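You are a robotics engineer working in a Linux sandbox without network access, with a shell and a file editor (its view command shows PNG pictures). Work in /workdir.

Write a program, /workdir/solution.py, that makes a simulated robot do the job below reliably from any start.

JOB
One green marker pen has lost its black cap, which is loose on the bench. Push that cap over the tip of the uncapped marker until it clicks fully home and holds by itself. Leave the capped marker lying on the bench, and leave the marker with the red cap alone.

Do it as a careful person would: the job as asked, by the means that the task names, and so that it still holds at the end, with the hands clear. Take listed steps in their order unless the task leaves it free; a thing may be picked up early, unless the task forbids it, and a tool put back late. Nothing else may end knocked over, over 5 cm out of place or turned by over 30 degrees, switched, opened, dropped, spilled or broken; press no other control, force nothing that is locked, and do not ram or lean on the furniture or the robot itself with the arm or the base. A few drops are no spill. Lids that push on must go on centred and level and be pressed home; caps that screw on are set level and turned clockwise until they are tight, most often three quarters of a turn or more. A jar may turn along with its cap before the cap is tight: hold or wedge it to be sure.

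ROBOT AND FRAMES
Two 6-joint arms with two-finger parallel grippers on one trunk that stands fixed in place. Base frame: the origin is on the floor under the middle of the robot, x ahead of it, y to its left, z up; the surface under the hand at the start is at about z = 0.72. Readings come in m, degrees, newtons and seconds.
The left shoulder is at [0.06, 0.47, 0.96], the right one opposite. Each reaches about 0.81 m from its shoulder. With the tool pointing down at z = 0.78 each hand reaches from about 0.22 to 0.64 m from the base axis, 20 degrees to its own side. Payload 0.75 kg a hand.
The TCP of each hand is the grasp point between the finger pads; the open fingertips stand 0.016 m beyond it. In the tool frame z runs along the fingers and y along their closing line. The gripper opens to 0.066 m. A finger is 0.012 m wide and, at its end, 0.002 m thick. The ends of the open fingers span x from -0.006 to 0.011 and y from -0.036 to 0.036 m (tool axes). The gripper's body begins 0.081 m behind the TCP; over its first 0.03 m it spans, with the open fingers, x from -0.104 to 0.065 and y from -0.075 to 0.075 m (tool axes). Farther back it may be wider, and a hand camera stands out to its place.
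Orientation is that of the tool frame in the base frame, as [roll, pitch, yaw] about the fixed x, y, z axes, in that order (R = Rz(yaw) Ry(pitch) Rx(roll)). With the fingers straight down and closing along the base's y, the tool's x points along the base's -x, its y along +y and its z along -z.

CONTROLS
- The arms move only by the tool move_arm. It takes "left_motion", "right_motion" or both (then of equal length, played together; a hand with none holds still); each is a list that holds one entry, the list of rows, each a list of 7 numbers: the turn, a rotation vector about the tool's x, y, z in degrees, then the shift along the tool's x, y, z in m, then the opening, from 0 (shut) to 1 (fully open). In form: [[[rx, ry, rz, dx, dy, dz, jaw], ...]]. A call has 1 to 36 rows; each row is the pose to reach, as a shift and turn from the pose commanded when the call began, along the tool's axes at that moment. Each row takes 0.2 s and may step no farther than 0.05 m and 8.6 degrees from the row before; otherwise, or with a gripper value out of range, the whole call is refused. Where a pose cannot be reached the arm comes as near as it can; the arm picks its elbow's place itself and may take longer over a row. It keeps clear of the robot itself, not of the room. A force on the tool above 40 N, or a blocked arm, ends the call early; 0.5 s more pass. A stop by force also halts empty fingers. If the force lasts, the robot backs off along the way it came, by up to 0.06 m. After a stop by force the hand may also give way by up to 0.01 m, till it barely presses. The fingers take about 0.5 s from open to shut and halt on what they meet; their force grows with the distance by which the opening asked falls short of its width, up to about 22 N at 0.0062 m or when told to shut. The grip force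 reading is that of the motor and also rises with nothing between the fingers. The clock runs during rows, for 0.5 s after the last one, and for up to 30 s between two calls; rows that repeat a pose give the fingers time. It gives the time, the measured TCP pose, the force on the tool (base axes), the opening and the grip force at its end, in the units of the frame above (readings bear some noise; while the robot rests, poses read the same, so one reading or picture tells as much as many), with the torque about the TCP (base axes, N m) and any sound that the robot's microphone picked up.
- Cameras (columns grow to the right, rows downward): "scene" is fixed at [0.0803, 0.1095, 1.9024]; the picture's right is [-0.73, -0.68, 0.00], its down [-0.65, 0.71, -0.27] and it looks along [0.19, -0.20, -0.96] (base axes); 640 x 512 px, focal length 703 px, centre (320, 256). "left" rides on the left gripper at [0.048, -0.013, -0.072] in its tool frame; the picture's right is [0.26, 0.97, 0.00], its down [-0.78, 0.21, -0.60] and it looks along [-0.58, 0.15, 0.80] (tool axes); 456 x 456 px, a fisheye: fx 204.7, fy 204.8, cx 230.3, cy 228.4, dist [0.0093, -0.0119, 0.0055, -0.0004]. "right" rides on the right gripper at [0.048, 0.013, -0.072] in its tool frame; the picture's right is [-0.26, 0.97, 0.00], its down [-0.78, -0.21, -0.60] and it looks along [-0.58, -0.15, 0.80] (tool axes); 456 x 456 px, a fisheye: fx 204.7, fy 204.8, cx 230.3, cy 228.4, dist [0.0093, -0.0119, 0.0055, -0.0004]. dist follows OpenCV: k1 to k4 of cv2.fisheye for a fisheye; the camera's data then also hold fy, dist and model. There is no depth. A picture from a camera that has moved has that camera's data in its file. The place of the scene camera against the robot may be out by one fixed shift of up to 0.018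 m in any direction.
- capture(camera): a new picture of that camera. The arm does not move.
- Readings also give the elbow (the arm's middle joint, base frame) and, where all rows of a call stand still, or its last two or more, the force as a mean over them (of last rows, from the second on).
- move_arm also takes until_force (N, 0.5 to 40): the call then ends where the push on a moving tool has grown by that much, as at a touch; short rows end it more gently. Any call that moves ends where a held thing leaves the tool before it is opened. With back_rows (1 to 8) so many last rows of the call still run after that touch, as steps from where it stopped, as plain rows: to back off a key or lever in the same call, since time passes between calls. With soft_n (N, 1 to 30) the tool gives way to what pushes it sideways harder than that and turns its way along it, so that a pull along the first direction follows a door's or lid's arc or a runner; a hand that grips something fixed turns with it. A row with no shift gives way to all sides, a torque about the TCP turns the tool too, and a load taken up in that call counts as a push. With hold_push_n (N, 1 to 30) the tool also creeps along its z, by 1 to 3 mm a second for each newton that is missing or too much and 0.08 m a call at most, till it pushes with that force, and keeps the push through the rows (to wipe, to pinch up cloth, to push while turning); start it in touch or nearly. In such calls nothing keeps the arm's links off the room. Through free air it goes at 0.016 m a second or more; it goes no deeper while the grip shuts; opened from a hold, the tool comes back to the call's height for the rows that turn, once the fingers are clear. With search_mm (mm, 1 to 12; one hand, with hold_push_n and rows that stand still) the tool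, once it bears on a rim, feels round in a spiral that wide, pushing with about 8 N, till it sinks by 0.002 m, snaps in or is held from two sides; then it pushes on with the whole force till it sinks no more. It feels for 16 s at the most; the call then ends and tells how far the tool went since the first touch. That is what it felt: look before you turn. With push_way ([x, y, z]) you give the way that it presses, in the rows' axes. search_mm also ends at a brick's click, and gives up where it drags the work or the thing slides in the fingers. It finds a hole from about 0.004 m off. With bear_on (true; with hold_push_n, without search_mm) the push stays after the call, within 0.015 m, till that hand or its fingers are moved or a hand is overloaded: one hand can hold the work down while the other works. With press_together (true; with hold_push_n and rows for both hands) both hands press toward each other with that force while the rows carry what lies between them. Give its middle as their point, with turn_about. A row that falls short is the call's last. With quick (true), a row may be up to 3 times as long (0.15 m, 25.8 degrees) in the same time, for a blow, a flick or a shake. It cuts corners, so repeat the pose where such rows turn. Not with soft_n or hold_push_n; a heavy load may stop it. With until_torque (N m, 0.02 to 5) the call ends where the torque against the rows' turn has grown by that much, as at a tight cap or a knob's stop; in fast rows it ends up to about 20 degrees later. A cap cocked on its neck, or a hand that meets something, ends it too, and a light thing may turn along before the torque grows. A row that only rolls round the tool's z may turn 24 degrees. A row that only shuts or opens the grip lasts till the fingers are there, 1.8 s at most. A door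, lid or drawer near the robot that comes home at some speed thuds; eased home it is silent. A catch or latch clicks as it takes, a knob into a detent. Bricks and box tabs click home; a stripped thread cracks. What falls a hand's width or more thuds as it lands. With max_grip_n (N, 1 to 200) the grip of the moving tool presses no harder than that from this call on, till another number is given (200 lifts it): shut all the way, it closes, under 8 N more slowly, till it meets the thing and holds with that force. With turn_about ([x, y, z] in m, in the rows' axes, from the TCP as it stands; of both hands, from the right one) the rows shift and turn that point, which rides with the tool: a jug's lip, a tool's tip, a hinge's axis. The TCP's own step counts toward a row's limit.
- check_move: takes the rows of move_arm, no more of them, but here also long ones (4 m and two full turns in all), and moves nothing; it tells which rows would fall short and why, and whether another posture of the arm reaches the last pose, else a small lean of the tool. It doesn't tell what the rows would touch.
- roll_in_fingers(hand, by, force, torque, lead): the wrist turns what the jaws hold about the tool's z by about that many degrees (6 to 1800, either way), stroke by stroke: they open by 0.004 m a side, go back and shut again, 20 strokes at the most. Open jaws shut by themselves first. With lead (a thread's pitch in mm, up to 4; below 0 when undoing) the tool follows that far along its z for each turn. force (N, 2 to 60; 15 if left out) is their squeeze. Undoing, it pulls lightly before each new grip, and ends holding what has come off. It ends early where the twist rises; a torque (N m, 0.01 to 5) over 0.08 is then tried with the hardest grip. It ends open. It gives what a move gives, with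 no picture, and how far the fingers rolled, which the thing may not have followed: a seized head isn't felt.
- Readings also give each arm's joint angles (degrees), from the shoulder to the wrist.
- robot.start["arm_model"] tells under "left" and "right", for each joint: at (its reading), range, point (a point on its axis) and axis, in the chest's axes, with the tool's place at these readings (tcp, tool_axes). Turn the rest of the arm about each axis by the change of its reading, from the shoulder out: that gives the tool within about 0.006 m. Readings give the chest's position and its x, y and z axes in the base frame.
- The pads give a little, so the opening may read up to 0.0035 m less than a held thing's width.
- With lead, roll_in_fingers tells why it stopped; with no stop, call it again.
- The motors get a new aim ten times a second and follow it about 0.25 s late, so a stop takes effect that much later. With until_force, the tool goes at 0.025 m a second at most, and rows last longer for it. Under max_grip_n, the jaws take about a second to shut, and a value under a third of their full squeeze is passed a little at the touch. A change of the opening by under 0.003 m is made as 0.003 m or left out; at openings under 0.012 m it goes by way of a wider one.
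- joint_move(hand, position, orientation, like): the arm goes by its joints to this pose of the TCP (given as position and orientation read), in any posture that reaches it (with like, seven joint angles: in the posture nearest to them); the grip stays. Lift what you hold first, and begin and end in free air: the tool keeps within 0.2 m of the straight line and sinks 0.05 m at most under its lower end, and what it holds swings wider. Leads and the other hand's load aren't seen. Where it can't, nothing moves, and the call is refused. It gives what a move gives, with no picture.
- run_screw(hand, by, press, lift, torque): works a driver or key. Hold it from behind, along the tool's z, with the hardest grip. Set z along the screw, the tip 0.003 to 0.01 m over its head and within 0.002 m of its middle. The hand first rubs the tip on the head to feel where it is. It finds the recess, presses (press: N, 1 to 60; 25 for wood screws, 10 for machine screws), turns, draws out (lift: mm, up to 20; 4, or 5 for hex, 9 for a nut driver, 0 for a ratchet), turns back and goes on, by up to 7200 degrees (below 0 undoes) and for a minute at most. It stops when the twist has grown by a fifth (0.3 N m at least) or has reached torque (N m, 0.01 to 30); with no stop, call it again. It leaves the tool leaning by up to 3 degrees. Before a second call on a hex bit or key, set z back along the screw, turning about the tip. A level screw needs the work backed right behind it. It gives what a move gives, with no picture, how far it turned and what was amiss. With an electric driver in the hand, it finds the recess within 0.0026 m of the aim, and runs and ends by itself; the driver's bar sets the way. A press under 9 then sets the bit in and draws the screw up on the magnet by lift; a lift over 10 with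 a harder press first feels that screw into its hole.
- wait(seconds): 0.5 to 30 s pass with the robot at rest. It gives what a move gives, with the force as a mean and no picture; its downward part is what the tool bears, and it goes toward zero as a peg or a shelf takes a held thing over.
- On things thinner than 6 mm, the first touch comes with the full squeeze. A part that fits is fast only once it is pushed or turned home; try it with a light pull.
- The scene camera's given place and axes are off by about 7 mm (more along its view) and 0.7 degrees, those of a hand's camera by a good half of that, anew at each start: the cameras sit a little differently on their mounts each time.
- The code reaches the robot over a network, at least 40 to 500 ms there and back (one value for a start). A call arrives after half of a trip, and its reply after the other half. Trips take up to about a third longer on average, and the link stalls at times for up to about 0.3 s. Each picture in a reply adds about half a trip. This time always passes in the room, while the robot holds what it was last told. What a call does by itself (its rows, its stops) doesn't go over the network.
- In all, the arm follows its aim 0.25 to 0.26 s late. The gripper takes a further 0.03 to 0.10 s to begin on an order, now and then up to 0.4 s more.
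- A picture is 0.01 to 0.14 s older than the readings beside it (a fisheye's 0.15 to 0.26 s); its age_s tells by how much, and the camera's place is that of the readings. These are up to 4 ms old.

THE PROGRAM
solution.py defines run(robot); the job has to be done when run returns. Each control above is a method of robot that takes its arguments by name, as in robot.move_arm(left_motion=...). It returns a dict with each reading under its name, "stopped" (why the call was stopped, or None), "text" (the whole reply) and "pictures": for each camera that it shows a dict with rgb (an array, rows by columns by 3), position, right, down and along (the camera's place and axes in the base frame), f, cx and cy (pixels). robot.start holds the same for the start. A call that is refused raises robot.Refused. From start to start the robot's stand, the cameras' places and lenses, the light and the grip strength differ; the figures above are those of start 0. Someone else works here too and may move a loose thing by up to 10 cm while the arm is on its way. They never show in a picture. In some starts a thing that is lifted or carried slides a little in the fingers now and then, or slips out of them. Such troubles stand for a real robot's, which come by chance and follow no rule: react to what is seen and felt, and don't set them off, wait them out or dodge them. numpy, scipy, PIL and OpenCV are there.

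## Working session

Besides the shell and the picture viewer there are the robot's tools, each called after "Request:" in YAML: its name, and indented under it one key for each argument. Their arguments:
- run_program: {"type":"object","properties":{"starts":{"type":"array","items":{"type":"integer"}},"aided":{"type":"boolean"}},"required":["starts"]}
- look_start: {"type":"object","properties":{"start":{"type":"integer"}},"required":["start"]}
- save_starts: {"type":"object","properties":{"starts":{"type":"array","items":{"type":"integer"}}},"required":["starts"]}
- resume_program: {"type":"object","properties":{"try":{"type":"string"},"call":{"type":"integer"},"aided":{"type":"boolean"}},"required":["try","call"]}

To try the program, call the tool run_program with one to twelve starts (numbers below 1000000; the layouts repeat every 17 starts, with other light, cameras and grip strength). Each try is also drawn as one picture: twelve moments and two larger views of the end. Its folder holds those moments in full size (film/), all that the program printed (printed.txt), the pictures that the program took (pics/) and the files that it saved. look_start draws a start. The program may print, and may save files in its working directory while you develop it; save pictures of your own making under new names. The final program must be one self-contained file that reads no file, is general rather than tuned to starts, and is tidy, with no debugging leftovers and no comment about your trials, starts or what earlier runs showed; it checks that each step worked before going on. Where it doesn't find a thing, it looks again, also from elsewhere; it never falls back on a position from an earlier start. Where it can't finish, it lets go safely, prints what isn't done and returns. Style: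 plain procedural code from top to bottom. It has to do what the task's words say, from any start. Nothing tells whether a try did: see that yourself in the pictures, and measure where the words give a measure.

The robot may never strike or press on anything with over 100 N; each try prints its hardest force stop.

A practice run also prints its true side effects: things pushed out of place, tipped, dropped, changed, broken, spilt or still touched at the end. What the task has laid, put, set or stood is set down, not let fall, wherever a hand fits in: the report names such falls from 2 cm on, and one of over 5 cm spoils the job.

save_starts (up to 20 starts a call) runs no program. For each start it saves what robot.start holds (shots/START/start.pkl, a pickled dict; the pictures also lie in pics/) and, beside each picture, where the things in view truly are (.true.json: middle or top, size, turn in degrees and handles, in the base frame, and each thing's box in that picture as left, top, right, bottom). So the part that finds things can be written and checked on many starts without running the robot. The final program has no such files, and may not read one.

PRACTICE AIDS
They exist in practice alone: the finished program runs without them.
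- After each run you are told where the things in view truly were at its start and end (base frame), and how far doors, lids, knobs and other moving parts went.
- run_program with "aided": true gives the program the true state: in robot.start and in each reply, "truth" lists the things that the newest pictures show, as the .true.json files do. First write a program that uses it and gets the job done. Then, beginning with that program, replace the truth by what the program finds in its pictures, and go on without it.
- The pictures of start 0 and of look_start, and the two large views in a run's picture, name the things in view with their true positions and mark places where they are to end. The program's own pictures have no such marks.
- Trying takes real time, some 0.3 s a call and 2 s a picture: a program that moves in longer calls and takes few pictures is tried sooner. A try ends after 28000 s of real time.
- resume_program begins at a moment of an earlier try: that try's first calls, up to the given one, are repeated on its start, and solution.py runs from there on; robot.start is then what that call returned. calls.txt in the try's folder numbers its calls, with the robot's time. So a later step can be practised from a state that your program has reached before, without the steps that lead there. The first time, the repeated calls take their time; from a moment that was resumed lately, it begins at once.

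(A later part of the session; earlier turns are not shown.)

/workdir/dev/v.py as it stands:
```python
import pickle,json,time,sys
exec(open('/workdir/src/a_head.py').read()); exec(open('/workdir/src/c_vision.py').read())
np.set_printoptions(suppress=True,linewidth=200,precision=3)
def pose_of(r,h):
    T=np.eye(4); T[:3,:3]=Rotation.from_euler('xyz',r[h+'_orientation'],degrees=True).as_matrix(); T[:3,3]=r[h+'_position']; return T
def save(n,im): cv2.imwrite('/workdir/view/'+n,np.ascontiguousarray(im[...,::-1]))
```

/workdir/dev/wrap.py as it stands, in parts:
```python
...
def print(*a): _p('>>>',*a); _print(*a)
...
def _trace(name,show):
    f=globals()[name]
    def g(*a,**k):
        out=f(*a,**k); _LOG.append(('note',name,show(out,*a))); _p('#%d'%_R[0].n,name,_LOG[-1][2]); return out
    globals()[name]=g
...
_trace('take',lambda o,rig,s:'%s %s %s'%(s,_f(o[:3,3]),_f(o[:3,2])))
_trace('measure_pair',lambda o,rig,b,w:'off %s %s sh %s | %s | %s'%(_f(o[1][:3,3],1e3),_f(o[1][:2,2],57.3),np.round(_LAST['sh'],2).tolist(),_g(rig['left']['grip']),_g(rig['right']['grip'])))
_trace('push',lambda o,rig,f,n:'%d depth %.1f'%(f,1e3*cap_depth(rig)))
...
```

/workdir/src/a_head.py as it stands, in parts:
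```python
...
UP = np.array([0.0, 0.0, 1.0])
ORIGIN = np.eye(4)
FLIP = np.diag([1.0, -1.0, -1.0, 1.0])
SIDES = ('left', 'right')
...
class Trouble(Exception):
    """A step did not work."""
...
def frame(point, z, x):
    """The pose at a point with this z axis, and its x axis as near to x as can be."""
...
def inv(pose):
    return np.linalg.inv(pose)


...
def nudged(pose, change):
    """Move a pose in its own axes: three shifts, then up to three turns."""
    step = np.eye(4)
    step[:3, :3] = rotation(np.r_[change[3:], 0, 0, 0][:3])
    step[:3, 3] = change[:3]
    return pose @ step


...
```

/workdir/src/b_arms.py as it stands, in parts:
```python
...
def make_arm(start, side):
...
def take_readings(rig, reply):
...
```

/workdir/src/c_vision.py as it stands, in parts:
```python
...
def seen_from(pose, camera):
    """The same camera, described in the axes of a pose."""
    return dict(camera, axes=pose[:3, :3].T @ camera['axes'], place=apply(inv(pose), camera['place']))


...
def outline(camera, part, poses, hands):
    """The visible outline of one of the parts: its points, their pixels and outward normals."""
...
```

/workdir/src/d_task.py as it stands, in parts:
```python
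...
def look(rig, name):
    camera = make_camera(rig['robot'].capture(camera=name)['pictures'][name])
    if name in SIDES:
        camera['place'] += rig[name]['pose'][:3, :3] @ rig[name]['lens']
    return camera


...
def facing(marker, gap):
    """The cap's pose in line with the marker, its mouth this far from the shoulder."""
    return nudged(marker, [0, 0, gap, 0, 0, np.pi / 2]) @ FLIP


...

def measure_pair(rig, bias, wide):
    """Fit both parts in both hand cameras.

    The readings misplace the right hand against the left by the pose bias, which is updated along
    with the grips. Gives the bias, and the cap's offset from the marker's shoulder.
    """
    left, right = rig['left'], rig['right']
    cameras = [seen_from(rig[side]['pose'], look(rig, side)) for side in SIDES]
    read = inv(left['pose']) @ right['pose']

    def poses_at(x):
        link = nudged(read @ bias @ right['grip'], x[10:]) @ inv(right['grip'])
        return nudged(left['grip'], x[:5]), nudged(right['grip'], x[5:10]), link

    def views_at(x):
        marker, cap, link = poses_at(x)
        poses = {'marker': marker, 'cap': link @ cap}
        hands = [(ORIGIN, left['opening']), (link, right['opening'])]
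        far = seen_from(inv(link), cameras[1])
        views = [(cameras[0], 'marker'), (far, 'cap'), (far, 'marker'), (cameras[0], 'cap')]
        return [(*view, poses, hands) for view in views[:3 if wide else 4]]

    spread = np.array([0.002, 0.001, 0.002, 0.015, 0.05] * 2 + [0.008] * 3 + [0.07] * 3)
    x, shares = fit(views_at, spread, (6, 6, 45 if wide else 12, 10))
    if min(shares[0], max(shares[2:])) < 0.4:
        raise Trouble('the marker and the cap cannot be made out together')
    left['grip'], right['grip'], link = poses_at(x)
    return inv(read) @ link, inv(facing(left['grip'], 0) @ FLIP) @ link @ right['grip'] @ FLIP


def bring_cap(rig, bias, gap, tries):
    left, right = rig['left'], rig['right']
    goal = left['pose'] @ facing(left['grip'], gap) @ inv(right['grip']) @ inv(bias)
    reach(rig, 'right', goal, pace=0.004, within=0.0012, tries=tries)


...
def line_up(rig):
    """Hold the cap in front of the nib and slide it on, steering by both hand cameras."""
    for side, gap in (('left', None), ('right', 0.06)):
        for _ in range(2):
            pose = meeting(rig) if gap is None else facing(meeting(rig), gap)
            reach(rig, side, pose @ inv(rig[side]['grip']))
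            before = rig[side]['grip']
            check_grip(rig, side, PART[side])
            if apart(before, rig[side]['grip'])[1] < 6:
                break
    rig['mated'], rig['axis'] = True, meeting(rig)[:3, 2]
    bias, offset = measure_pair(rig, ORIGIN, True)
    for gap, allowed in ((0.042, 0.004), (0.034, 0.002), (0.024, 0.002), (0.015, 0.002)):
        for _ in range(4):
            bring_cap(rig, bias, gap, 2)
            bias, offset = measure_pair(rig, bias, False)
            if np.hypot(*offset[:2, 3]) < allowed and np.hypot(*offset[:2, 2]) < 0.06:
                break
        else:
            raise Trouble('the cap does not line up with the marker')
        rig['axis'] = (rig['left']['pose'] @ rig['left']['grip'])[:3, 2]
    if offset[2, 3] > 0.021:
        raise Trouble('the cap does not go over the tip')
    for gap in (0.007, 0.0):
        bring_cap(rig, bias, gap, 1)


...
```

Request:
run_program:
  starts: [0,4,5,6,7,8]
  aided: true

```text
start 0: the program ran to its end; ended at 127 s after 87 calls; force stops 0; side effects: none; picture: runs/014_start0/film.png
truly, at the start (base frame, m): black-ink marker pen middle [0.359, 0.061, 0.73], turned -53.0 degrees; marker cap middle [0.35, -0.18, 0.744], turned -90.0 degrees; red-ink marker pen middle [0.535, -0.352, 0.73], turned 168.0 degrees; contents card middle [0.56, -0.25, 0.72], turned -104.0 degrees; marker cap middle [0.587, -0.363, 0.731], turned 168.0 degrees; ink pad middle [0.525, -0.11, 0.726], turned -90.0 degrees; rubber stamp middle [0.515, 0.0, 0.759], turned -82.0 degrees; contents card middle [0.505, 0.13, 0.72], turned -86.0 degrees; ink pad lid middle [0.597, -0.11, 0.732], turned to 170.0 degrees (shut 0.0, open 175.0); polythene sleeve middle [0.56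, -0.5, 0.72], its own corners [[0.461, -0.435, 0.72], [0.469, -0.575, 0.72], [0.659, -0.565, 0.72], [0.651, -0.425, 0.72]], 100% lying open; postal scale tare button middle [0.696, -0.178, 0.739], slid to -0.0 (shut 0.0, open 0.002); second bench drawer middle [0.416, -0.37, 0.589], slid to 0.0 (shut 0.0, open 0.32); label roll middle [0.63, 0.2, 0.771], turned -90.0 degrees; first bench drawer middle [0.416, 0.067, 0.589], slid to 0.0 (shut 0.0, open 0.32); print button middle [0.738, 0.075, 0.808], slid to -0.0 (shut 0.0, open 0.003); printer switch middle [0.74, 0.168, 0.809], turned to -10.0 degrees (shut -10.0, open 10.0)
truly, at the end (base frame, m): black-ink marker pen middle [0.359, 0.058, 0.73], turned -18.0 degrees; marker cap middle [0.367, 0.111, 0.731], turned -8.0 degrees; contents card middle [0.505, 0.13, 0.72], turned -86.0 degrees; red-ink marker pen middle [0.535, -0.352, 0.73], turned 168.0 degrees; contents card middle [0.56, -0.25, 0.72], turned -104.0 degrees; ink pad middle [0.525, -0.11, 0.726], turned -90.0 degrees; label roll middle [0.63, 0.2, 0.771], turned -90.0 degrees; marker cap middle [0.587, -0.363, 0.731], turned 168.0 degrees; rubber stamp middle [0.515, 0.0, 0.759], turned -82.0 degrees; ink pad lid middle [0.597, -0.11, 0.732], turned to 170.0 degrees (shut 0.0, open 175.0); second bench drawer middle [0.416, -0.37, 0.589], slid to 0.0 (shut 0.0, open 0.32); first bench drawer middle [0.416, 0.067, 0.589], slid to 0.0 (shut 0.0, open 0.32); polythene sleeve middle [0.56, -0.5, 0.72], its own corners [[0.461, -0.435, 0.72], [0.469, -0.575, 0.72], [0.659, -0.565, 0.72], [0.651, -0.425, 0.72]], 100% lying open; postal scale tare button middle [0.696, -0.178, 0.739], slid to -0.0 (shut 0.0, open 0.002); printer switch middle [0.74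, 0.168, 0.809], turned to -10.0 degrees (shut -10.0, open 10.0)
truly, parts that move: ink pad lid turns from 0 (shut) to 175 (open) degrees: 170 at the start, 170 to 170 on the way, 170 at the end; postal scale tare button slides from 0 (shut) to 2 (open) mm: -0 at the start, -0 to -0 on the way, -0 at the end; second bench drawer slides from 0 (shut) to 320 (open) mm: 0 at the start, 0 to 0 on the way, 0 at the end; first bench drawer slides from 0 (shut) to 320 (open) mm: 0 at the start, 0 to 0 on the way, 0 at the end; print button slides from 0 (shut) to 3 (open) mm: -0 at the start, -0 to -0 on the way, -0 at the end; printer switch turns from -10 (shut) to 10 (open) degrees: -10 at the start, -10 to -10 on the way, -10 at the end
The cap is on and the marker lies on the bench.

start 4: the program ran to its end; ended at 123 s after 78 calls; force stops 0; side effects: none; picture: runs/014_start4/film.png
truly, at the start (base frame, m): black-ink marker pen middle [0.359, 0.161, 0.73], turned -53.0 degrees; marker cap middle [0.35, -0.08, 0.744], turned -90.0 degrees; red-ink marker pen middle [0.535, -0.252, 0.73], turned 168.0 degrees; contents card middle [0.56, -0.15, 0.72], turned -104.0 degrees; ink pad middle [0.525, -0.01, 0.726], turned -90.0 degrees; rubber stamp middle [0.515, 0.1, 0.759], turned -82.0 degrees; marker cap middle [0.587, -0.263, 0.731], turned 168.0 degrees; contents card middle [0.505, 0.23, 0.72], turned -86.0 degrees; ink pad lid middle [0.597, -0.01, 0.732], turned to 170.0 degrees (shut 0.0, open 175.0); label roll middle [0.63, 0.3, 0.771], turned -90.0 degrees; polythene sleeve middle [0.56, -0.4, 0.72], its own corners [[0.461, -0.335, 0.72], [0.469, -0.475, 0.72], [0.658, -0.465, 0.72], [0.651, -0.325, 0.72]], 100%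 lying open; second bench drawer middle [0.416, -0.27, 0.589], slid to 0.0 (shut 0.0, open 0.32); print button middle [0.738, 0.175, 0.808], slid to -0.0 (shut 0.0, open 0.003); printer switch middle [0.74, 0.268, 0.809], turned to -10.0 degrees (shut -10.0, open 10.0); first bench drawer middle [0.416, 0.167, 0.589], slid to 0.0 (shut 0.0, open 0.32)
truly, at the end (base frame, m): black-ink marker pen middle [0.363, 0.156, 0.73], turned -95.0 degrees; marker cap middle [0.37, 0.208, 0.731], turned -8.0 degrees; contents card middle [0.505, 0.23, 0.72], turned -86.0 degrees; red-ink marker pen middle [0.535, -0.252, 0.73], turned 168.0 degrees; rubber stamp middle [0.515, 0.1, 0.759], turned -82.0 degrees; contents card middle [0.56, -0.15, 0.72], turned -104.0 degrees; marker cap middle [0.587, -0.263, 0.731], turned 168.0 degrees; label roll middle [0.63, 0.3, 0.771], turned -90.0 degrees; second bench drawer middle [0.416, -0.27, 0.589], slid to 0.0 (shut 0.0, open 0.32); first bench drawer middle [0.416, 0.167, 0.589], slid to 0.0 (shut 0.0, open 0.32); polythene sleeve middle [0.56, -0.4, 0.72], its own corners [[0.461, -0.335, 0.72], [0.469, -0.475, 0.72], [0.658, -0.465, 0.72], [0.651, -0.325, 0.72]], 100% lying open; ink pad middle [0.525, -0.01, 0.726], turned -90.0 degrees; ink pad lid middle [0.597, -0.01, 0.732], turned to 170.0 degrees (shut 0.0, open 175.0); sponge middle [0.51, -0.56, 0.736]; print button middle [0.738, 0.175, 0.808], slid to -0.0 (shut 0.0, open 0.003); postal scale tare button middle [0.696, -0.078, 0.739], slid to -0.0 (shut 0.0, open 0.002)
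truly, parts that move: ink pad lid turns from 0 (shut) to 175 (open) degrees: 170 at the start, 170 to 170 on the way, 170 at the end; second bench drawer slides from 0 (shut) to 320 (open) mm: 0 at the start, 0 to 0 on the way, 0 at the end; print button slides from 0 (shut) to 3 (open) mm: -0 at the start, -0 to -0 on the way, -0 at the end; printer switch turns from -10 (shut) to 10 (open) degrees: -10 at the start, -10 to -10 on the way, -10 at the end; first bench drawer slides from 0 (shut) to 320 (open) mm: 0 at the start, 0 to 0 on the way, 0 at the end; postal scale tare button slides from 0 (shut) to 2 (open) mm: -0 at the start, -0 to -0 on the way, -0 at the end
The cap is on and the marker lies on the bench.

start 5: the program ran to its end; ended at 150 s after 77 calls; force stops 0; side effects: none; picture: runs/014_start5/film.png
truly, at the start (base frame, m): black-ink marker pen middle [0.359, 0.111, 0.73], turned -53.0 degrees; marker cap middle [0.35, -0.13, 0.744], turned -90.0 degrees; ink pad middle [0.525, -0.06, 0.726], turned -90.0 degrees; rubber stamp middle [0.515, 0.05, 0.759], turned -82.0 degrees; contents card middle [0.56, -0.2, 0.72], turned -104.0 degrees; red-ink marker pen middle [0.535, -0.302, 0.73], turned 168.0 degrees; contents card middle [0.505, 0.18, 0.72], turned -86.0 degrees; ink pad lid middle [0.597, -0.06, 0.732], turned to 170.0 degrees (shut 0.0, open 175.0); marker cap middle [0.587, -0.313, 0.731], turned 168.0 degrees; label roll middle [0.63, 0.25, 0.771], turned -90.0 degrees; first bench drawer middle [0.416, 0.117, 0.589], slid to 0.0 (shut 0.0, open 0.32); second bench drawer middle [0.416, -0.32, 0.589], slid to 0.0 (shut 0.0, open 0.32); polythene sleeve middle [0.56, -0.45, 0.72], its own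 corners [[0.461, -0.385, 0.72], [0.469, -0.525, 0.72], [0.658, -0.515, 0.72], [0.651, -0.375, 0.72]], 100% lying open; print button middle [0.738, 0.125, 0.808], slid to -0.0 (shut 0.0, open 0.003)
truly, at the end (base frame, m): black-ink marker pen middle [0.361, 0.106, 0.73], turned -176.0 degrees; marker cap middle [0.368, 0.159, 0.731], turned -8.0 degrees; contents card middle [0.505, 0.18, 0.72], turned -86.0 degrees; red-ink marker pen middle [0.535, -0.302, 0.73], turned 168.0 degrees; contents card middle [0.56, -0.2, 0.72], turned -104.0 degrees; rubber stamp middle [0.515, 0.05, 0.759], turned -82.0 degrees; ink pad middle [0.525, -0.06, 0.726], turned -90.0 degrees; marker cap middle [0.587, -0.313, 0.731], turned 168.0 degrees; label roll middle [0.63, 0.25, 0.771], turned -90.0 degrees; second bench drawer middle [0.416, -0.32, 0.589], slid to 0.0 (shut 0.0, open 0.32); first bench drawer middle [0.416, 0.117, 0.589], slid to 0.0 (shut 0.0, open 0.32); polythene sleeve middle [0.56, -0.45, 0.72], its own corners [[0.461, -0.385, 0.72], [0.469, -0.525, 0.72], [0.658, -0.515, 0.72], [0.651, -0.375, 0.72]], 100% lying open; ink pad lid middle [0.597, -0.06, 0.732], turned to 170.0 degrees (shut 0.0, open 175.0); sponge middle [0.51, -0.61, 0.736]
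truly, parts that move: ink pad lid turns from 0 (shut) to 175 (open) degrees: 170 at the start, 170 to 170 on the way, 170 at the end; first bench drawer slides from 0 (shut) to 320 (open) mm: 0 at the start, 0 to 0 on the way, 0 at the end; second bench drawer slides from 0 (shut) to 320 (open) mm: 0 at the start, 0 to 0 on the way, 0 at the end; print button slides from 0 (shut) to 3 (open) mm: -0 at the start, -0 to -0 on the way, -0 at the end; printer switch turns from -10 (shut) to 10 (open) degrees: -10 at the start, -10 to -10 on the way, -10 at the end; postal scale tare button slides from 0 (shut) to 2 (open) mm: -0 at the start, -0 to -0 on the way, -0 at the end
The cap is on and the marker lies on the bench.

start 6: the program ran to its end; ended at 131 s after 94 calls; force stops 0; side effects: none; picture: runs/014_start6/film.png
truly, at the start (base frame, m): black-ink marker pen middle [0.359, 0.061, 0.73], turned -53.0 degrees; contents card middle [0.505, 0.13, 0.72], turned -86.0 degrees; rubber stamp middle [0.515, 0.0, 0.759], turned -82.0 degrees; marker cap middle [0.35, -0.18, 0.744], turned -90.0 degrees; label roll middle [0.63, 0.2, 0.771], turned -90.0 degrees; red-ink marker pen middle [0.535, -0.352, 0.73], turned 168.0 degrees; ink pad middle [0.525, -0.11, 0.726], turned -90.0 degrees; contents card middle [0.56, -0.25, 0.72], turned -104.0 degrees; first bench drawer middle [0.416, 0.067, 0.589], slid to 0.0 (shut 0.0, open 0.32); print button middle [0.738, 0.075, 0.808], slid to -0.0 (shut 0.0, open 0.003); ink pad lid middle [0.597, -0.11, 0.732], turned to 170.0 degrees (shut 0.0, open 175.0); marker cap middle [0.587, -0.363, 0.731], turned 168.0 degrees; printer switch middle [0.74, 0.168, 0.809], turned to -10.0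 degrees (shut -10.0, open 10.0); postal scale tare button middle [0.696, -0.178, 0.739], slid to -0.0 (shut 0.0, open 0.002); polythene sleeve middle [0.56, -0.5, 0.72], its own corners [[0.461, -0.435, 0.72], [0.469, -0.575, 0.72], [0.659, -0.565, 0.72], [0.651, -0.425, 0.72]], 100% lying open; label printer middle [0.818, 0.12, 0.762], turned -90.0 degrees
truly, at the end (base frame, m): black-ink marker pen middle [0.359, 0.059, 0.73], turned -152.0 degrees; marker cap middle [0.367, 0.111, 0.731], turned -8.0 degrees; contents card middle [0.505, 0.13, 0.72], turned -86.0 degrees; red-ink marker pen middle [0.535, -0.352, 0.73], turned 168.0 degrees; contents card middle [0.56, -0.25, 0.72], turned -104.0 degrees; ink pad middle [0.525, -0.11, 0.726], turned -90.0 degrees; marker cap middle [0.587, -0.363, 0.731], turned 168.0 degrees; label roll middle [0.63, 0.2, 0.771], turned -90.0 degrees; rubber stamp middle [0.515, 0.0, 0.759], turned -82.0 degrees; ink pad lid middle [0.597, -0.11, 0.732], turned to 170.0 degrees (shut 0.0, open 175.0); second bench drawer middle [0.416, -0.37, 0.589], slid to 0.0 (shut 0.0, open 0.32); first bench drawer middle [0.416, 0.067, 0.589], slid to 0.0 (shut 0.0, open 0.32); polythene sleeve middle [0.56, -0.5, 0.72], its own corners [[0.461, -0.435, 0.72], [0.469, -0.575, 0.72], [0.659, -0.565, 0.72], [0.651, -0.425, 0.72]], 100% lying open; postal scale tare button middle [0.696, -0.178, 0.739], slid to -0.0 (shut 0.0, open 0.002); print button middle [0.738, 0.075, 0.808], slid to -0.0 (shut 0.0, open 0.003)
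truly, parts that move: first bench drawer slides from 0 (shut) to 320 (open) mm: 0 at the start, 0 to 0 on the way, 0 at the end; print button slides from 0 (shut) to 3 (open) mm: -0 at the start, -0 to -0 on the way, -0 at the end; ink pad lid turns from 0 (shut) to 175 (open) degrees: 170 at the start, 170 to 170 on the way, 170 at the end; printer switch turns from -10 (shut) to 10 (open) degrees: -10 at the start, -10 to -10 on the way, -10 at the end; postal scale tare button slides from 0 (shut) to 2 (open) mm: -0 at the start, -0 to -0 on the way, -0 at the end; second bench drawer slides from 0 (shut) to 320 (open) mm: 0 at the start, 0 to 0 on the way, 0 at the end
Starting over: the marker and the cap cannot be made out together.
The cap is on and the marker lies on the bench.

start 7: the program ran to its end; ended at 155 s after 95 calls; force stops 0; side effects: marker/cap tipped; marker was pushed out of place; marker is still touched; marker/cap is still touched; picture: runs/014_start7/film.png
truly, at the start (base frame, m): black-ink marker pen middle [0.359, 0.161, 0.73], turned -53.0 degrees; marker cap middle [0.35, -0.08, 0.744], turned -90.0 degrees; rubber stamp middle [0.515, 0.1, 0.759], turned -82.0 degrees; ink pad middle [0.525, -0.01, 0.726], turned -90.0 degrees; contents card middle [0.56, -0.15, 0.72], turned -104.0 degrees; red-ink marker pen middle [0.535, -0.252, 0.73], turned 168.0 degrees; contents card middle [0.505, 0.23, 0.72], turned -86.0 degrees; ink pad lid middle [0.597, -0.01, 0.732], turned to 170.0 degrees (shut 0.0, open 175.0); marker cap middle [0.587, -0.263, 0.731], turned 168.0 degrees; label roll middle [0.63, 0.3, 0.771], turned -90.0 degrees; postal scale tare button middle [0.696, -0.078, 0.739], slid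 to -0.0 (shut 0.0, open 0.002); print button middle [0.738, 0.175, 0.808], slid to -0.0 (shut 0.0, open 0.003); polythene sleeve middle [0.56, -0.4, 0.72], its own corners [[0.461, -0.335, 0.72], [0.469, -0.475, 0.72], [0.658, -0.465, 0.72], [0.651, -0.325, 0.72]], 100% lying open; printer switch middle [0.74, 0.268, 0.809], turned to -10.0 degrees (shut -10.0, open 10.0)
truly, at the end (base frame, m): black-ink marker pen middle [0.308, 0.024, 0.761], turned 43.0 degrees; marker cap middle [0.371, -0.08, 0.795], turned -174.0 degrees; ink pad middle [0.525, -0.01, 0.726], turned -90.0 degrees; contents card middle [0.56, -0.15, 0.72], turned -104.0 degrees; rubber stamp middle [0.515, 0.1, 0.759], turned -82.0 degrees; red-ink marker pen middle [0.535, -0.252, 0.73], turned 168.0 degrees; ink pad lid middle [0.597, -0.01, 0.732], turned to 170.0 degrees (shut 0.0, open 175.0); contents card middle [0.505, 0.23, 0.72], turned -86.0 degrees; marker cap middle [0.587, -0.263, 0.731], turned 168.0 degrees; postal scale tare button middle [0.696, -0.078, 0.739], slid to -0.0 (shut 0.0, open 0.002); polythene sleeve middle [0.56, -0.4, 0.72], its own corners [[0.461, -0.335, 0.72], [0.469, -0.475, 0.72], [0.658, -0.465, 0.72], [0.651, -0.325, 0.72]], 100% lying open; label roll middle [0.63, 0.3, 0.771], turned -90.0 degrees; postal scale middle [0.78, -0.02, 0.729], turned -88.0 degrees
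truly, parts that move: ink pad lid turns from 0 (shut) to 175 (open) degrees: 170 at the start, 170 to 170 on the way, 170 at the end; postal scale tare button slides from 0 (shut) to 2 (open) mm: -0 at the start, -0 to -0 on the way, -0 at the end; print button slides from 0 (shut) to 3 (open) mm: -0 at the start, -0 to -0 on the way, -0 at the end; printer switch turns from -10 (shut) to 10 (open) degrees: -10 at the start, -10 to -10 on the way, -10 at the end
Starting over: the marker and the cap cannot be made out together.
Starting over: the marker and the cap cannot be made out together.
Starting over: the marker and the cap cannot be made out together.
Starting over: the marker and the cap cannot be made out together.
Starting over: the marker and the cap cannot be made out together.
Starting over: the marker and the cap cannot be made out together.

start 8: the program ran to its end; ended at 123 s after 77 calls; force stops 0; side effects: none; picture: runs/014_start8/film.png
truly, at the start (base frame, m): black-ink marker pen middle [0.359, 0.111, 0.73], turned -53.0 degrees; contents card middle [0.505, 0.18, 0.72], turned -86.0 degrees; rubber stamp middle [0.515, 0.05, 0.759], turned -82.0 degrees; marker cap middle [0.35, -0.13, 0.744], turned -90.0 degrees; label roll middle [0.63, 0.25, 0.771], turned -90.0 degrees; ink pad middle [0.525, -0.06, 0.726], turned -90.0 degrees; first bench drawer middle [0.416, 0.117, 0.589], slid to 0.0 (shut 0.0, open 0.32); ink pad lid middle [0.597, -0.06, 0.732], turned to 170.0 degrees (shut 0.0, open 175.0); print button middle [0.738, 0.125, 0.808], slid to -0.0 (shut 0.0, open 0.003); printer switch middle [0.74, 0.218, 0.809], turned to -10.0 degrees (shut -10.0, open 10.0); red-ink marker pen middle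 [0.535, -0.302, 0.73], turned 168.0 degrees; contents card middle [0.56, -0.2, 0.72], turned -104.0 degrees; marker cap middle [0.587, -0.313, 0.731], turned 168.0 degrees; label printer middle [0.819, 0.17, 0.762], turned -90.0 degrees
truly, at the end (base frame, m): black-ink marker pen middle [0.362, 0.106, 0.73], turned -16.0 degrees; marker cap middle [0.37, 0.158, 0.731], turned -9.0 degrees; contents card middle [0.505, 0.18, 0.72], turned -86.0 degrees; red-ink marker pen middle [0.535, -0.302, 0.73], turned 168.0 degrees; contents card middle [0.56, -0.2, 0.72], turned -104.0 degrees; rubber stamp middle [0.515, 0.05, 0.759], turned -82.0 degrees; ink pad middle [0.525, -0.06, 0.726], turned -90.0 degrees; marker cap middle [0.587, -0.313, 0.731], turned 168.0 degrees; label roll middle [0.63, 0.25, 0.771], turned -90.0 degrees; second bench drawer middle [0.416, -0.32, 0.589], slid to 0.0 (shut 0.0, open 0.32); first bench drawer middle [0.416, 0.117, 0.589], slid to 0.0 (shut 0.0, open 0.32); polythene sleeve middle [0.56, -0.45, 0.72], its own corners [[0.461, -0.385, 0.72], [0.469, -0.525, 0.72], [0.658, -0.515, 0.72], [0.651, -0.375, 0.72]], 100% lying open; ink pad lid middle [0.597, -0.06, 0.732], turned to 170.0 degrees (shut 0.0, open 175.0); sponge middle [0.51, -0.61, 0.736]
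truly, parts that move: first bench drawer slides from 0 (shut) to 320 (open) mm: 0 at the start, 0 to 0 on the way, 0 at the end; ink pad lid turns from 0 (shut) to 175 (open) degrees: 170 at the start, 170 to 170 on the way, 170 at the end; print button slides from 0 (shut) to 3 (open) mm: -0 at the start, -0 to -0 on the way, -0 at the end; printer switch turns from -10 (shut) to 10 (open) degrees: -10 at the start, -10 to -10 on the way, -10 at the end; second bench drawer slides from 0 (shut) to 320 (open) mm: 0 at the start, 0 to 0 on the way, 0 at the end; postal scale tare button slides from 0 (shut) to 2 (open) mm: -0 at the start, -0 to -0 on the way, -0 at the end
The cap is on and the marker lies on the bench.
```

```bash
cd /workdir; cut -c1-190 runs/014_start7/trace.txt | head -50; echo; grep -v "survey" runs/014_start6/trace.txt | cut -c1-170 | sed -n 3,24p; ls runs/014_start7/pics/*.png | xargs -n1 basename | tr '\n' ' '
```

```text
  2.1 #2    truth b[0.359, 0.161, 0.73] t90 m[0.35, -0.08, 0.744] t0
  5.0 #4 set_up [[-0.3, -1.2, -8.4], [0.1, -1.9, -5.2]]
  5.0 #6 survey cap [(1.59, [0.341, -0.102, 0.728], [0.0, 0.0, -1.0])]
 14.7 #9 survey cap [(1.6, [0.345, -0.086, 0.722], [-0.0, 0.0, -1.0])]
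 28.7 #20 check_grip cap ang 27 at [11.5, -0.3, 37.0] 0.70
 30.9 #21 take right [0.347, -0.08, 0.722] [-0.029, 0.016, -0.999]
 36.7 #23    truth b[0.359, 0.161, 0.73] t90 m[0.342, -0.22, 0.778] t75
 36.7 #24 survey marker [(1.58, [0.357, 0.191, 0.732], [0.0, 1.0, 0.0]), (1.1, [0.356, 0.122, 0.732], [-0.0, -1.0, 0.0])]
 44.1 #26    truth b[0.359, 0.161, 0.73] t90 m[0.341, -0.22, 0.778] t75
 44.1 #27 survey marker [(1.1, [0.354, 0.197, 0.728], [0.0, 1.0, -0.0]), (0.89, [0.352, 0.128, 0.732], [-0.0, -1.0, 0.1])]
 48.5 #29    truth b[0.359, 0.161, 0.73] t90 m[0.34, -0.221, 0.777] t75
 54.9 #36    truth b[0.361, 0.161, 0.73] t90 m[0.34, -0.221, 0.777] t75
 54.9 #36 check_grip marker ang 70 at [33.6, -0.1, 21.3] 0.76
 57.1 #37 take left [0.359, 0.197, 0.732] [0.009, 1.0, 0.022]
 67.6 #40    truth b[0.308, 0.026, 0.76] t75 m[0.34, -0.221, 0.777] t75
 67.6 #40 check_grip marker ang 70 at [33.7, -0.1, 21.6] 0.85
 70.8 #42    truth b[0.307, 0.026, 0.76] t75 m[0.376, -0.075, 0.793] t73
 70.8 #42 check_grip cap ang 32 at [11.6, -0.2, 42.0] 0.90
 70.8 #43    truth b[0.307, 0.026, 0.76] t75 m[0.377, -0.074, 0.793] t73
 70.8 >>> Starting over: the marker and the cap cannot be made out together.
 84.4 #50    truth b[0.306, 0.027, 0.757] t75 m[0.344, -0.228, 0.785] t71
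 84.4 #50 check_grip marker ang 69 at [32.7, 0.5, 21.9] 0.85
 88.5 #53    truth b[0.305, 0.027, 0.758] t75 m[0.373, -0.079, 0.799] t71
 88.5 #53 check_grip cap ang 33 at [12.3, -0.2, 40.7] 0.92
 88.5 #54    truth b[0.305, 0.027, 0.758] t75 m[0.373, -0.078, 0.8] t71
 88.5 >>> Starting over: the marker and the cap cannot be made out together.
101.8 #61    truth b[0.308, 0.026, 0.758] t75 m[0.341, -0.226, 0.78] t71
101.8 #61 check_grip marker ang 69 at [32.7, 0.1, 21.6] 0.86
104.8 #63    truth b[0.307, 0.026, 0.759] t75 m[0.373, -0.081, 0.795] t70
104.8 #63 check_grip cap ang 34 at [12.2, -0.6, 41.9] 0.89
104.8 #64    truth b[0.307, 0.026, 0.759] t75 m[0.374, -0.081, 0.795] t70
104.8 >>> Starting over: the marker and the cap cannot be made out together.
117.8 #71    truth b[0.308, 0.026, 0.76] t75 m[0.341, -0.229, 0.782] t70
117.8 #71 check_grip marker ang 69 at [32.8, -0.1, 22.1] 0.86
120.8 #73    truth b[0.308, 0.025, 0.761] t75 m[0.372, -0.082, 0.795] t69
120.8 #73 check_grip cap ang 34 at [11.5, -0.7, 42.0] 0.88
120.8 >>> Starting over: the marker and the cap cannot be made out together.
133.9 #81    truth b[0.308, 0.026, 0.759] t75 m[0.34, -0.228, 0.781] t70
133.9 #81 check_grip marker ang 69 at [32.6, 0.1, 22.3] 0.86
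136.8 #83    truth b[0.308, 0.025, 0.76] t75 m[0.371, -0.081, 0.796] t69
136.8 #83 check_grip cap ang 34 at [11.3, 0.1, 41.9] 0.84
136.8 #85    truth b[0.308, 0.025, 0.76] t75 m[0.372, -0.081, 0.796] t69
136.8 >>> Starting over: the marker and the cap cannot be made out together.
150.2 #91    truth b[0.307, 0.026, 0.759] t75 m[0.338, -0.228, 0.78] t70
150.2 #91 check_grip marker ang 69 at [32.6, -0.3, 22.0] 0.87
153.2 #93    truth b[0.308, 0.025, 0.761] t75 m[0.371, -0.081, 0.795] t69
153.2 #93 check_grip cap ang 34 at [12.2, -0.3, 41.9] 0.88
153.2 #94    truth b[0.308, 0.025, 0.761] t75 m[0.371, -0.08, 0.795] t69
153.2 #95    truth b[0.308, 0.024, 0.761] t75 m[0.371, -0.08, 0.795] t69
153.2 >>> Starting over: the marker and the cap cannot be made out together.

 24.0 #17 check_grip cap ang 27 at [10.9, -0.7, 35.8] 0.91
 25.8 #18 take right [0.356, -0.185, 0.722] [0.039, -0.02, -0.999]
 31.4 #20    truth b[0.359, 0.061, 0.73] t90 m[0.344, -0.209, 0.793] t77
 37.8 #23    truth b[0.359, 0.061, 0.73] t90 m[0.342, -0.21, 0.793] t77
 41.5 #26    truth b[0.359, 0.061, 0.73] t90 m[0.342, -0.21, 0.792] t77
 44.2 #30    truth b[0.359, 0.061, 0.73] t90 m[0.341, -0.21, 0.792] t77
 45.7 #32    truth b[0.361, 0.061, 0.73] t90 m[0.341, -0.21, 0.792] t77
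 45.7 #32 check_grip marker ang 81 at [33.4, -0.1, 12.4] 0.87
 47.5 #33 take left [0.359, 0.087, 0.728] [0.033, 0.999, 0.006]
 57.5 #36    truth b[0.317, 0.022, 0.772] t73 m[0.341, -0.21, 0.792] t77
 57.5 #36 check_grip marker ang 81 at [32.8, -0.3, 12.9] 0.91
 60.1 #38    truth b[0.317, 0.022, 0.773] t73 m[0.367, -0.065, 0.805] t75
 60.1 #38 check_grip cap ang 30 at [11.7, -0.3, 37.5] 0.87
 60.1 #39    truth b[0.317, 0.022, 0.773] t73 m[0.368, -0.065, 0.805] t75
 60.1 >>> Starting over: the marker and the cap cannot be made out together.
 71.4 #46    truth b[0.318, 0.022, 0.772] t73 m[0.348, -0.209, 0.799] t75
 71.4 #46 check_grip marker ang 81 at [33.1, 0.4, 13.0] 0.92
 74.9 #49    truth b[0.318, 0.021, 0.774] t73 m[0.367, -0.064, 0.81] t74
 74.9 #49 check_grip cap ang 32 at [12.9, -0.1, 37.2] 0.88
 74.9 #50    truth b[0.318, 0.021, 0.775] t73 m[0.366, -0.064, 0.81] t74
 74.9 #51    truth b[0.318, 0.021, 0.775] t72 m[0.366, -0.064, 0.81] t74
 74.9 #51 measure_pair off [-0.1, -11.8, 47.2] [-1.4, -6.2] sh [0.92, 0.88, 0.5] | ang 81 at [33.0, 0.0, 12.8] | ang 32 at [13.3, 0.2, 37.0]
000_left.png 000_right.png 000_scene.png 002_left.png 004_right.png 006_scene.png 007_right.png 010_scene.png 011_right.png 014_right.png 016_right.png 018_right.png 022_right.png 024_right.png 029_scene.png 030_left.png 033_scene.png 034_left.png 036_left.png 040_left.png 042_left.png 044_left.png 050_left.png 053_right.png 054_left.png 055_right.png 063_left.png 067_right.png 068_left.png 069_right.png 077_left.png 079_right.png 080_left.png 081_right.png 089_left.png 092_right.png 093_left.png 094_right.png 101_left.png 103_right.png 105_left.png 106_right.png 113_left.png 115_right.png 116_left.png 118_right.png 
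```

```bash
cd /workdir; cat >> dev/v.py <<'E'
exec(open('/workdir/src/b_arms.py').read()); exec(open('/workdir/src/d_task.py').read())
import re,ast
def load(run):
    """calls: list index = call number -> (name, kw, reply, readings)"""
    L=pickle.load(open(f'/workdir/runs/{run}/log.pkl','rb')); out=[]; last=None; lens=None
    for name,kw,r in L:
        if name=='note':
            if kw=='set_up': lens=np.array(ast.literal_eval(r))*1e-3
            continue
        if 'left_position' in r: last=r
        out.append((name,kw,r,last))
    return out,lens
class Fake:
    def __init__(s,calls,n): s.calls=calls; s.n=n
    def capture(s,camera):
        for k in list(range(s.n,min(s.n+3,len(s.calls))))+list(range(s.n,0,-1)):
            if camera in s.calls[k][2].get('pictures',{}): return s.calls[k][2]
def rig_at(run,n,gl=None,gr=None):
    calls,lens=load(run); rig={'robot':Fake(calls,n),'heard':''}; rig.update({s:make_arm(calls[0][2],s) for s in SIDES}); take_readings(rig,calls[n][3])
    for s,l,g in zip(SIDES,lens,(gl,gr)):
        rig[s]['lens']=l
        if g is not None:
            a=np.radians(g[0]); rig[s]['grip']=frame(np.array(g[1:])*1e-3,[np.sin(a),0,np.cos(a)],-UP)
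    return rig
def draw(views,sc=2,crop=None):
    ims={}
    for v in views:
        k=id(v[0]['rgb']); im=ims.setdefault(k,cv2.resize(v[0]['rgb'],None,fx=sc,fy=sc,interpolation=cv2.INTER_CUBIC))
        for p in outline(*v)[1]: cv2.circle(im,tuple(map(int,(p+0.5)*sc)),1,(255,0,0) if v[1]=='marker' else (0,160,255),-1)
    return [im if crop is None else im[crop[1]*sc:crop[3]*sc,crop[0]*sc:crop[2]*sc] for im in ims.values()]
_fit=fit; LAST={}
def fit(*a,**k):
    out=_fit(*a,**k); LAST.update(x=out[0],sh=out[1],before=a[0](0*out[0]),after=a[0](out[0])); return out
E
cat > dev/t.py <<'E'
exec(open('dev/v.py').read())
ims=[]
for run,n,gl,gr in (('014_start7',43,(70,33.7,-0.1,21.6),(32,11.6,-0.2,42)),('014_start6',39,(81,32.8,-0.3,12.9),(30,11.7,-0.3,37.5))):
    rig=rig_at(run,n,gl,gr)
    try: measure_pair(rig,ORIGIN,True)
    except Trouble as t: print(t)
    print(LAST['sh'],LAST['x'][10:])
    ims.append(np.hstack(draw(LAST['before'],2,(130,0,330,300))+draw(LAST['after'],2,(130,0,330,300))))
save('m.png',np.vstack(ims))
E
python dev/t.py
```

```text
the marker and the cap cannot be made out together
[np.float64(0.8771557290028862), np.float64(0.8932381586954202), np.float64(0.25726166492763886)] [-0.024  0.006  0.003  0.    -0.12   0.004]
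[np.float64(0.9343833597684583), np.float64(0.8715799716534043), np.float64(0.42289713097795634)] [-0.     0.008  0.004  0.069  0.005  0.002]
```

View /workdir/view/m.png

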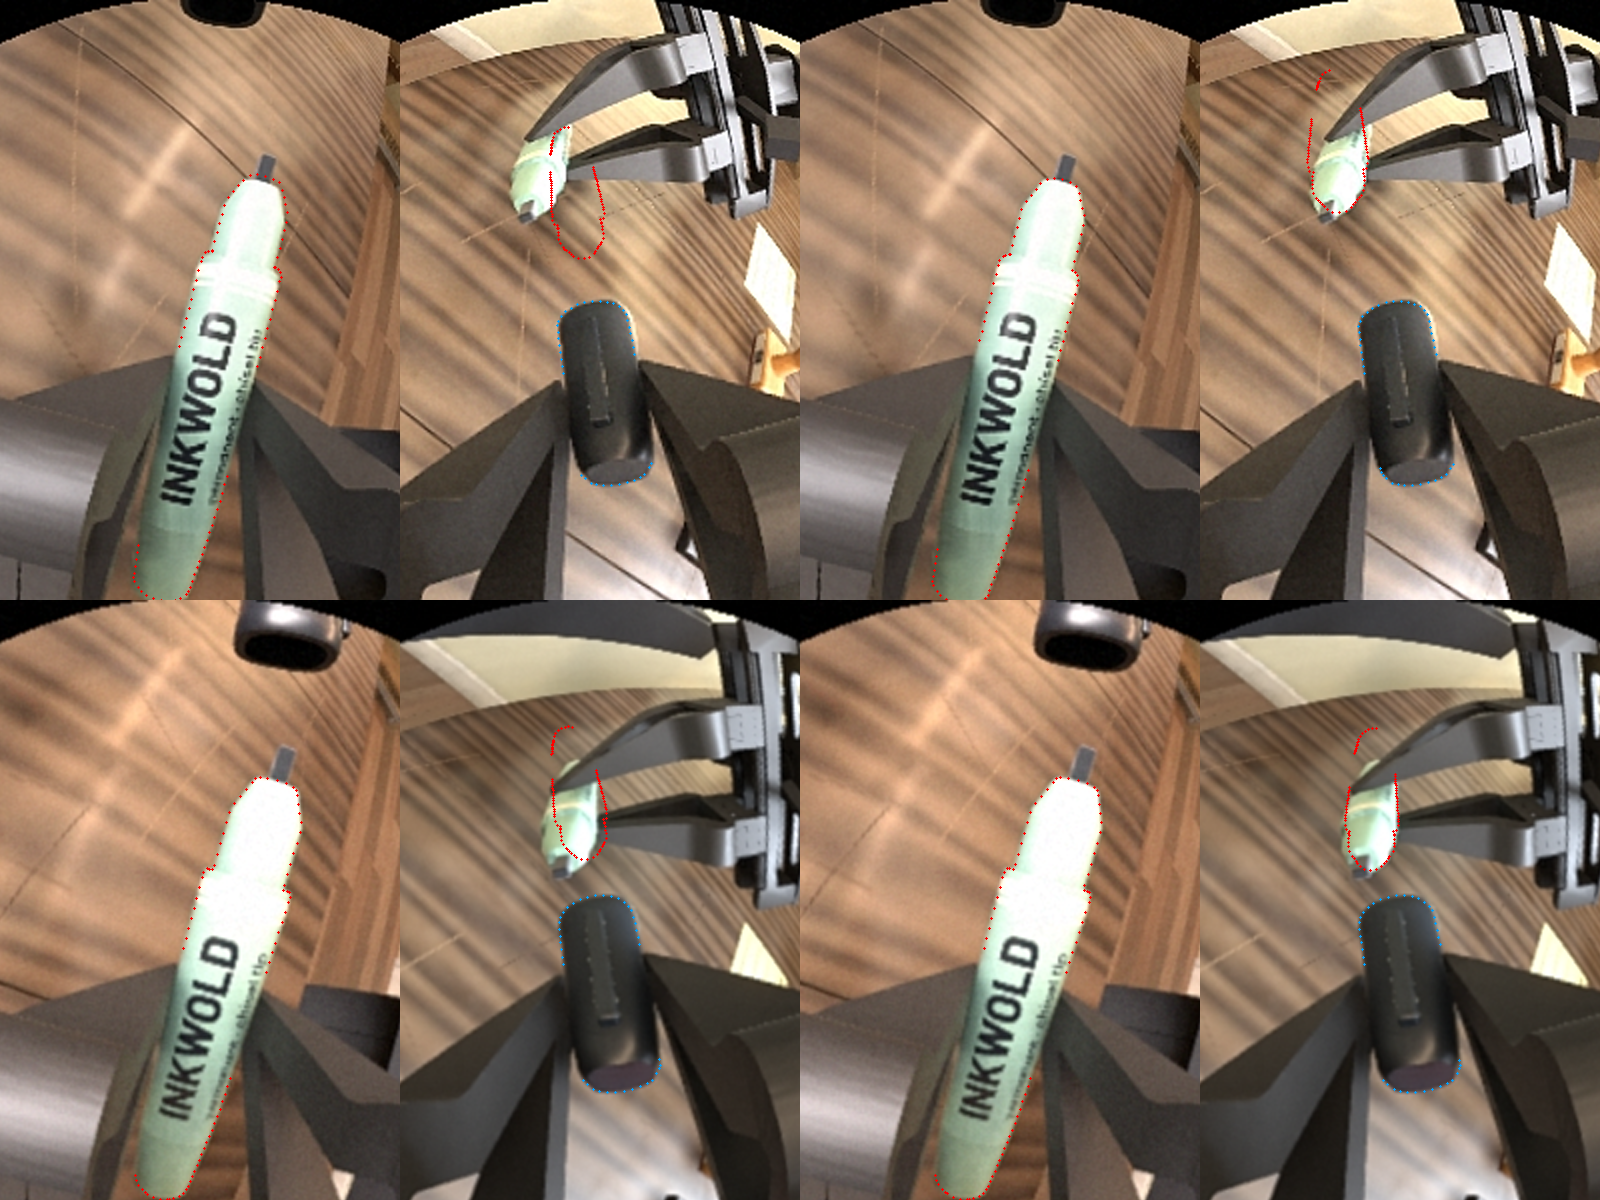

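```bash
cd /workdir; python - <<'E'
s=open('src/d_task.py').read()
i=s.index('def measure_pair'); j=s.index('def bring_cap')
s=s[:i]+'''def fit_pair(rig, cameras, link, spans):
    """Fit the parts in the hand cameras, from link, a guess at the right tool's pose in the left.

    spans names the (hand, part) views to use. Gives both grips, the link and each view's share.
    """
    left, right = rig['left'], rig['right']

    def poses_at(x):
        moved = nudged(link @ right['grip'], x[10:]) @ inv(right['grip'])
        return nudged(left['grip'], x[:5]), nudged(right['grip'], x[5:10]), moved

    def views_at(x):
        marker, cap, moved = poses_at(x)
        poses = {'marker': marker, 'cap': moved @ cap}
        hands = [(ORIGIN, left['opening']), (moved, right['opening'])]
        placed = {'left': cameras['left'], 'right': seen_from(inv(moved), cameras['right'])}
        return [(placed[side], part, poses, hands) for side, part in spans]

    spread = np.array([0.002, 0.001, 0.002, 0.015, 0.05] * 2 + [0.008] * 3 + [0.07] * 3)
    x, shares = fit(views_at, spread, spans.values())
    return *poses_at(x), shares


def measure_pair(rig, bias):
    """Measure both grips and the pose bias by which the readings misplace one hand against the other.

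    Gives the new bias and the cap's offset from the marker's shoulder.
    """
    cameras = {side: seen_from(rig[side]['pose'], look(rig, side)) for side in SIDES}
    read = inv(rig['left']['pose']) @ rig['right']['pose']
    spans = {('left', 'marker'): 6, ('right', 'cap'): 6, ('right', 'marker'): 10, ('left', 'cap'): 10}
    fits = [fit_pair(rig, cameras, read @ bias, spans)]
    if min(fits[0][3]) < 0.6:
        pivot, rough = rig['left']['grip'], []
        for tilts in 0.18 * np.mgrid[-1:2, -1:2].reshape(2, -1).T:
            link = nudged(pivot, [0, 0, 0, *tilts]) @ inv(pivot) @ read @ bias
            rough.append(fit_pair(rig, cameras, link, {('right', 'marker'): 50}))
        rough.sort(key=lambda each: -each[3][0])
        fits += [fit_pair(rig, cameras, each[2], spans) for each in rough[:3]]
    marker, cap, link, shares = max(fits, key=lambda each: 2 * each[3][2] + each[3][3])
    if min(shares[0], max(shares[2:])) < 0.45:
        raise Trouble('the marker and the cap cannot be made out together')
    rig['left']['grip'], rig['right']['grip'] = marker, cap
    return inv(read) @ link, inv(facing(marker, 0) @ FLIP) @ link @ cap @ FLIP


'''+s[j:]
s=s.replace("measure_pair(rig, ORIGIN, True)","measure_pair(rig, ORIGIN)").replace("measure_pair(rig, bias, False)","measure_pair(rig, bias)")
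open('src/d_task.py','w').write(s)
s=open('dev/wrap.py').read()
s=s.replace("_trace('measure_pair',lambda o,rig,b,w:","_fp=fit_pair\ndef fit_pair(*a):\n    o=_fp(*a); _LAST.setdefault('fp',[]).append(o); return o\ndef _sh(rig):\n    f=_LAST.pop('fp'); return [x[3] for x in f if x[0] is rig['left']['grip']][0]+[len(f)]\n_trace('measure_pair',lambda o,rig,b:").replace("np.round(_LAST['sh'],2)","np.round(_sh(rig),2)")
open('dev/wrap.py','w').write(s)
E
cat > dev/firsts.py <<'E'
exec(open('dev/v.py').read())
import glob,os
_fp=fit_pair; FP=[]
def fit_pair(*a):
    o=_fp(*a); FP.append((o,LAST['after'])); return o
ims=[]
for d in sorted(sum([glob.glob('runs/'+a+'*') for a in sys.argv[1:]],[])):
    run=os.path.basename(d); f=d+'/trace.txt' if os.path.exists(d+'/trace.txt') else d+'/printed.txt'
    lines=[l for l in open(f) if 'check_grip' in l]; k=0
    for a,b in zip(lines,lines[1:]):
        if 'marker' in a and 'check_grip cap ' in b:
            g=[[float(v) for v in re.findall(r'-?\d+\.?\d*',l.split('ang')[1])[:4]] for l in (a,b)]; n=int(re.search(r'#(\d+)',b)[1])+1
            k+=1
            if k>2: break
            rig=rig_at(run,n,*g); FP.clear(); t=time.time()
            try: bias,off=measure_pair(rig,ORIGIN)
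            except Trouble as e: print(run,n,e,[np.round(o[3],2) for o,_ in FP]); continue
            o,v=[x for x in FP if x[0][0] is rig['left']['grip']][0]
            print(run,n,'%.1fs'%(time.time()-t),np.round(o[3],2),'first',np.round(FP[0][0][3][2:],2),'off',(off[:3,3]*1e3).round(1),np.degrees(off[:2,2]).round(1),'roll',np.degrees(np.arctan2(off[1,0],off[0,0])).round())
            a,b=draw(v,2,(140,0,310,250)); ims.append(np.hstack([a,b]))
ims+=[0*ims[0]]*(-len(ims)%3)
save('m.png',cv2.resize(np.vstack([np.hstack(ims[i:i+3]) for i in range(0,len(ims),3)]),None,fx=0.8,fy=0.8,interpolation=cv2.INTER_AREA))
E
python dev/firsts.py 014
```

```text
014_start0 44 0.8s [0.86 0.86 0.68 0.75] first [0.11 0.15] off [ 1.8 20.5 47.7] [ 1.1 -4. ] roll 4.0
014_start4 39 0.1s [0.85 0.89 0.75 0.81] first [0.75 0.81] off [-6.8 -1.6 56.9] [ 3.9 -3. ] roll 1.0
014_start5 42 0.1s [0.86 0.88 0.84 0.84] first [0.84 0.84] off [ 3.1 -6.7 60.2] [ 4.5 -6.7] roll -0.0
014_start6 39 0.8s [0.93 0.85 0.7  0.79] first [0.39 0.78] off [-7.1 -9.3 51.3] [-9.8 -5. ] roll -1.0
014_start6 50 0.7s [0.89 0.88 0.68 0.78] first [0.32 0.5 ] off [ -5.5 -11.1  48.9] [-9.6 -4.4] roll 0.0
014_start7 43 0.7s [0.85 0.91 0.84 0.4 ] first [0.17 0.07] off [-21.9 -18.2  65.6] [-4.7 -7.3] roll 1.0
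014_start7 54 0.7s [0.86 0.91 0.9  0.02] first [0.12 0.11] off [-22.4 -19.3  65.6] [-4.6 -4.9] roll 1.0
014_start8 42 0.7s [0.87 0.86 0.75 0.7 ] first [0.15 0.19] off [12.5 27.1 46.3] [3.2 3.1] roll 2.0
```

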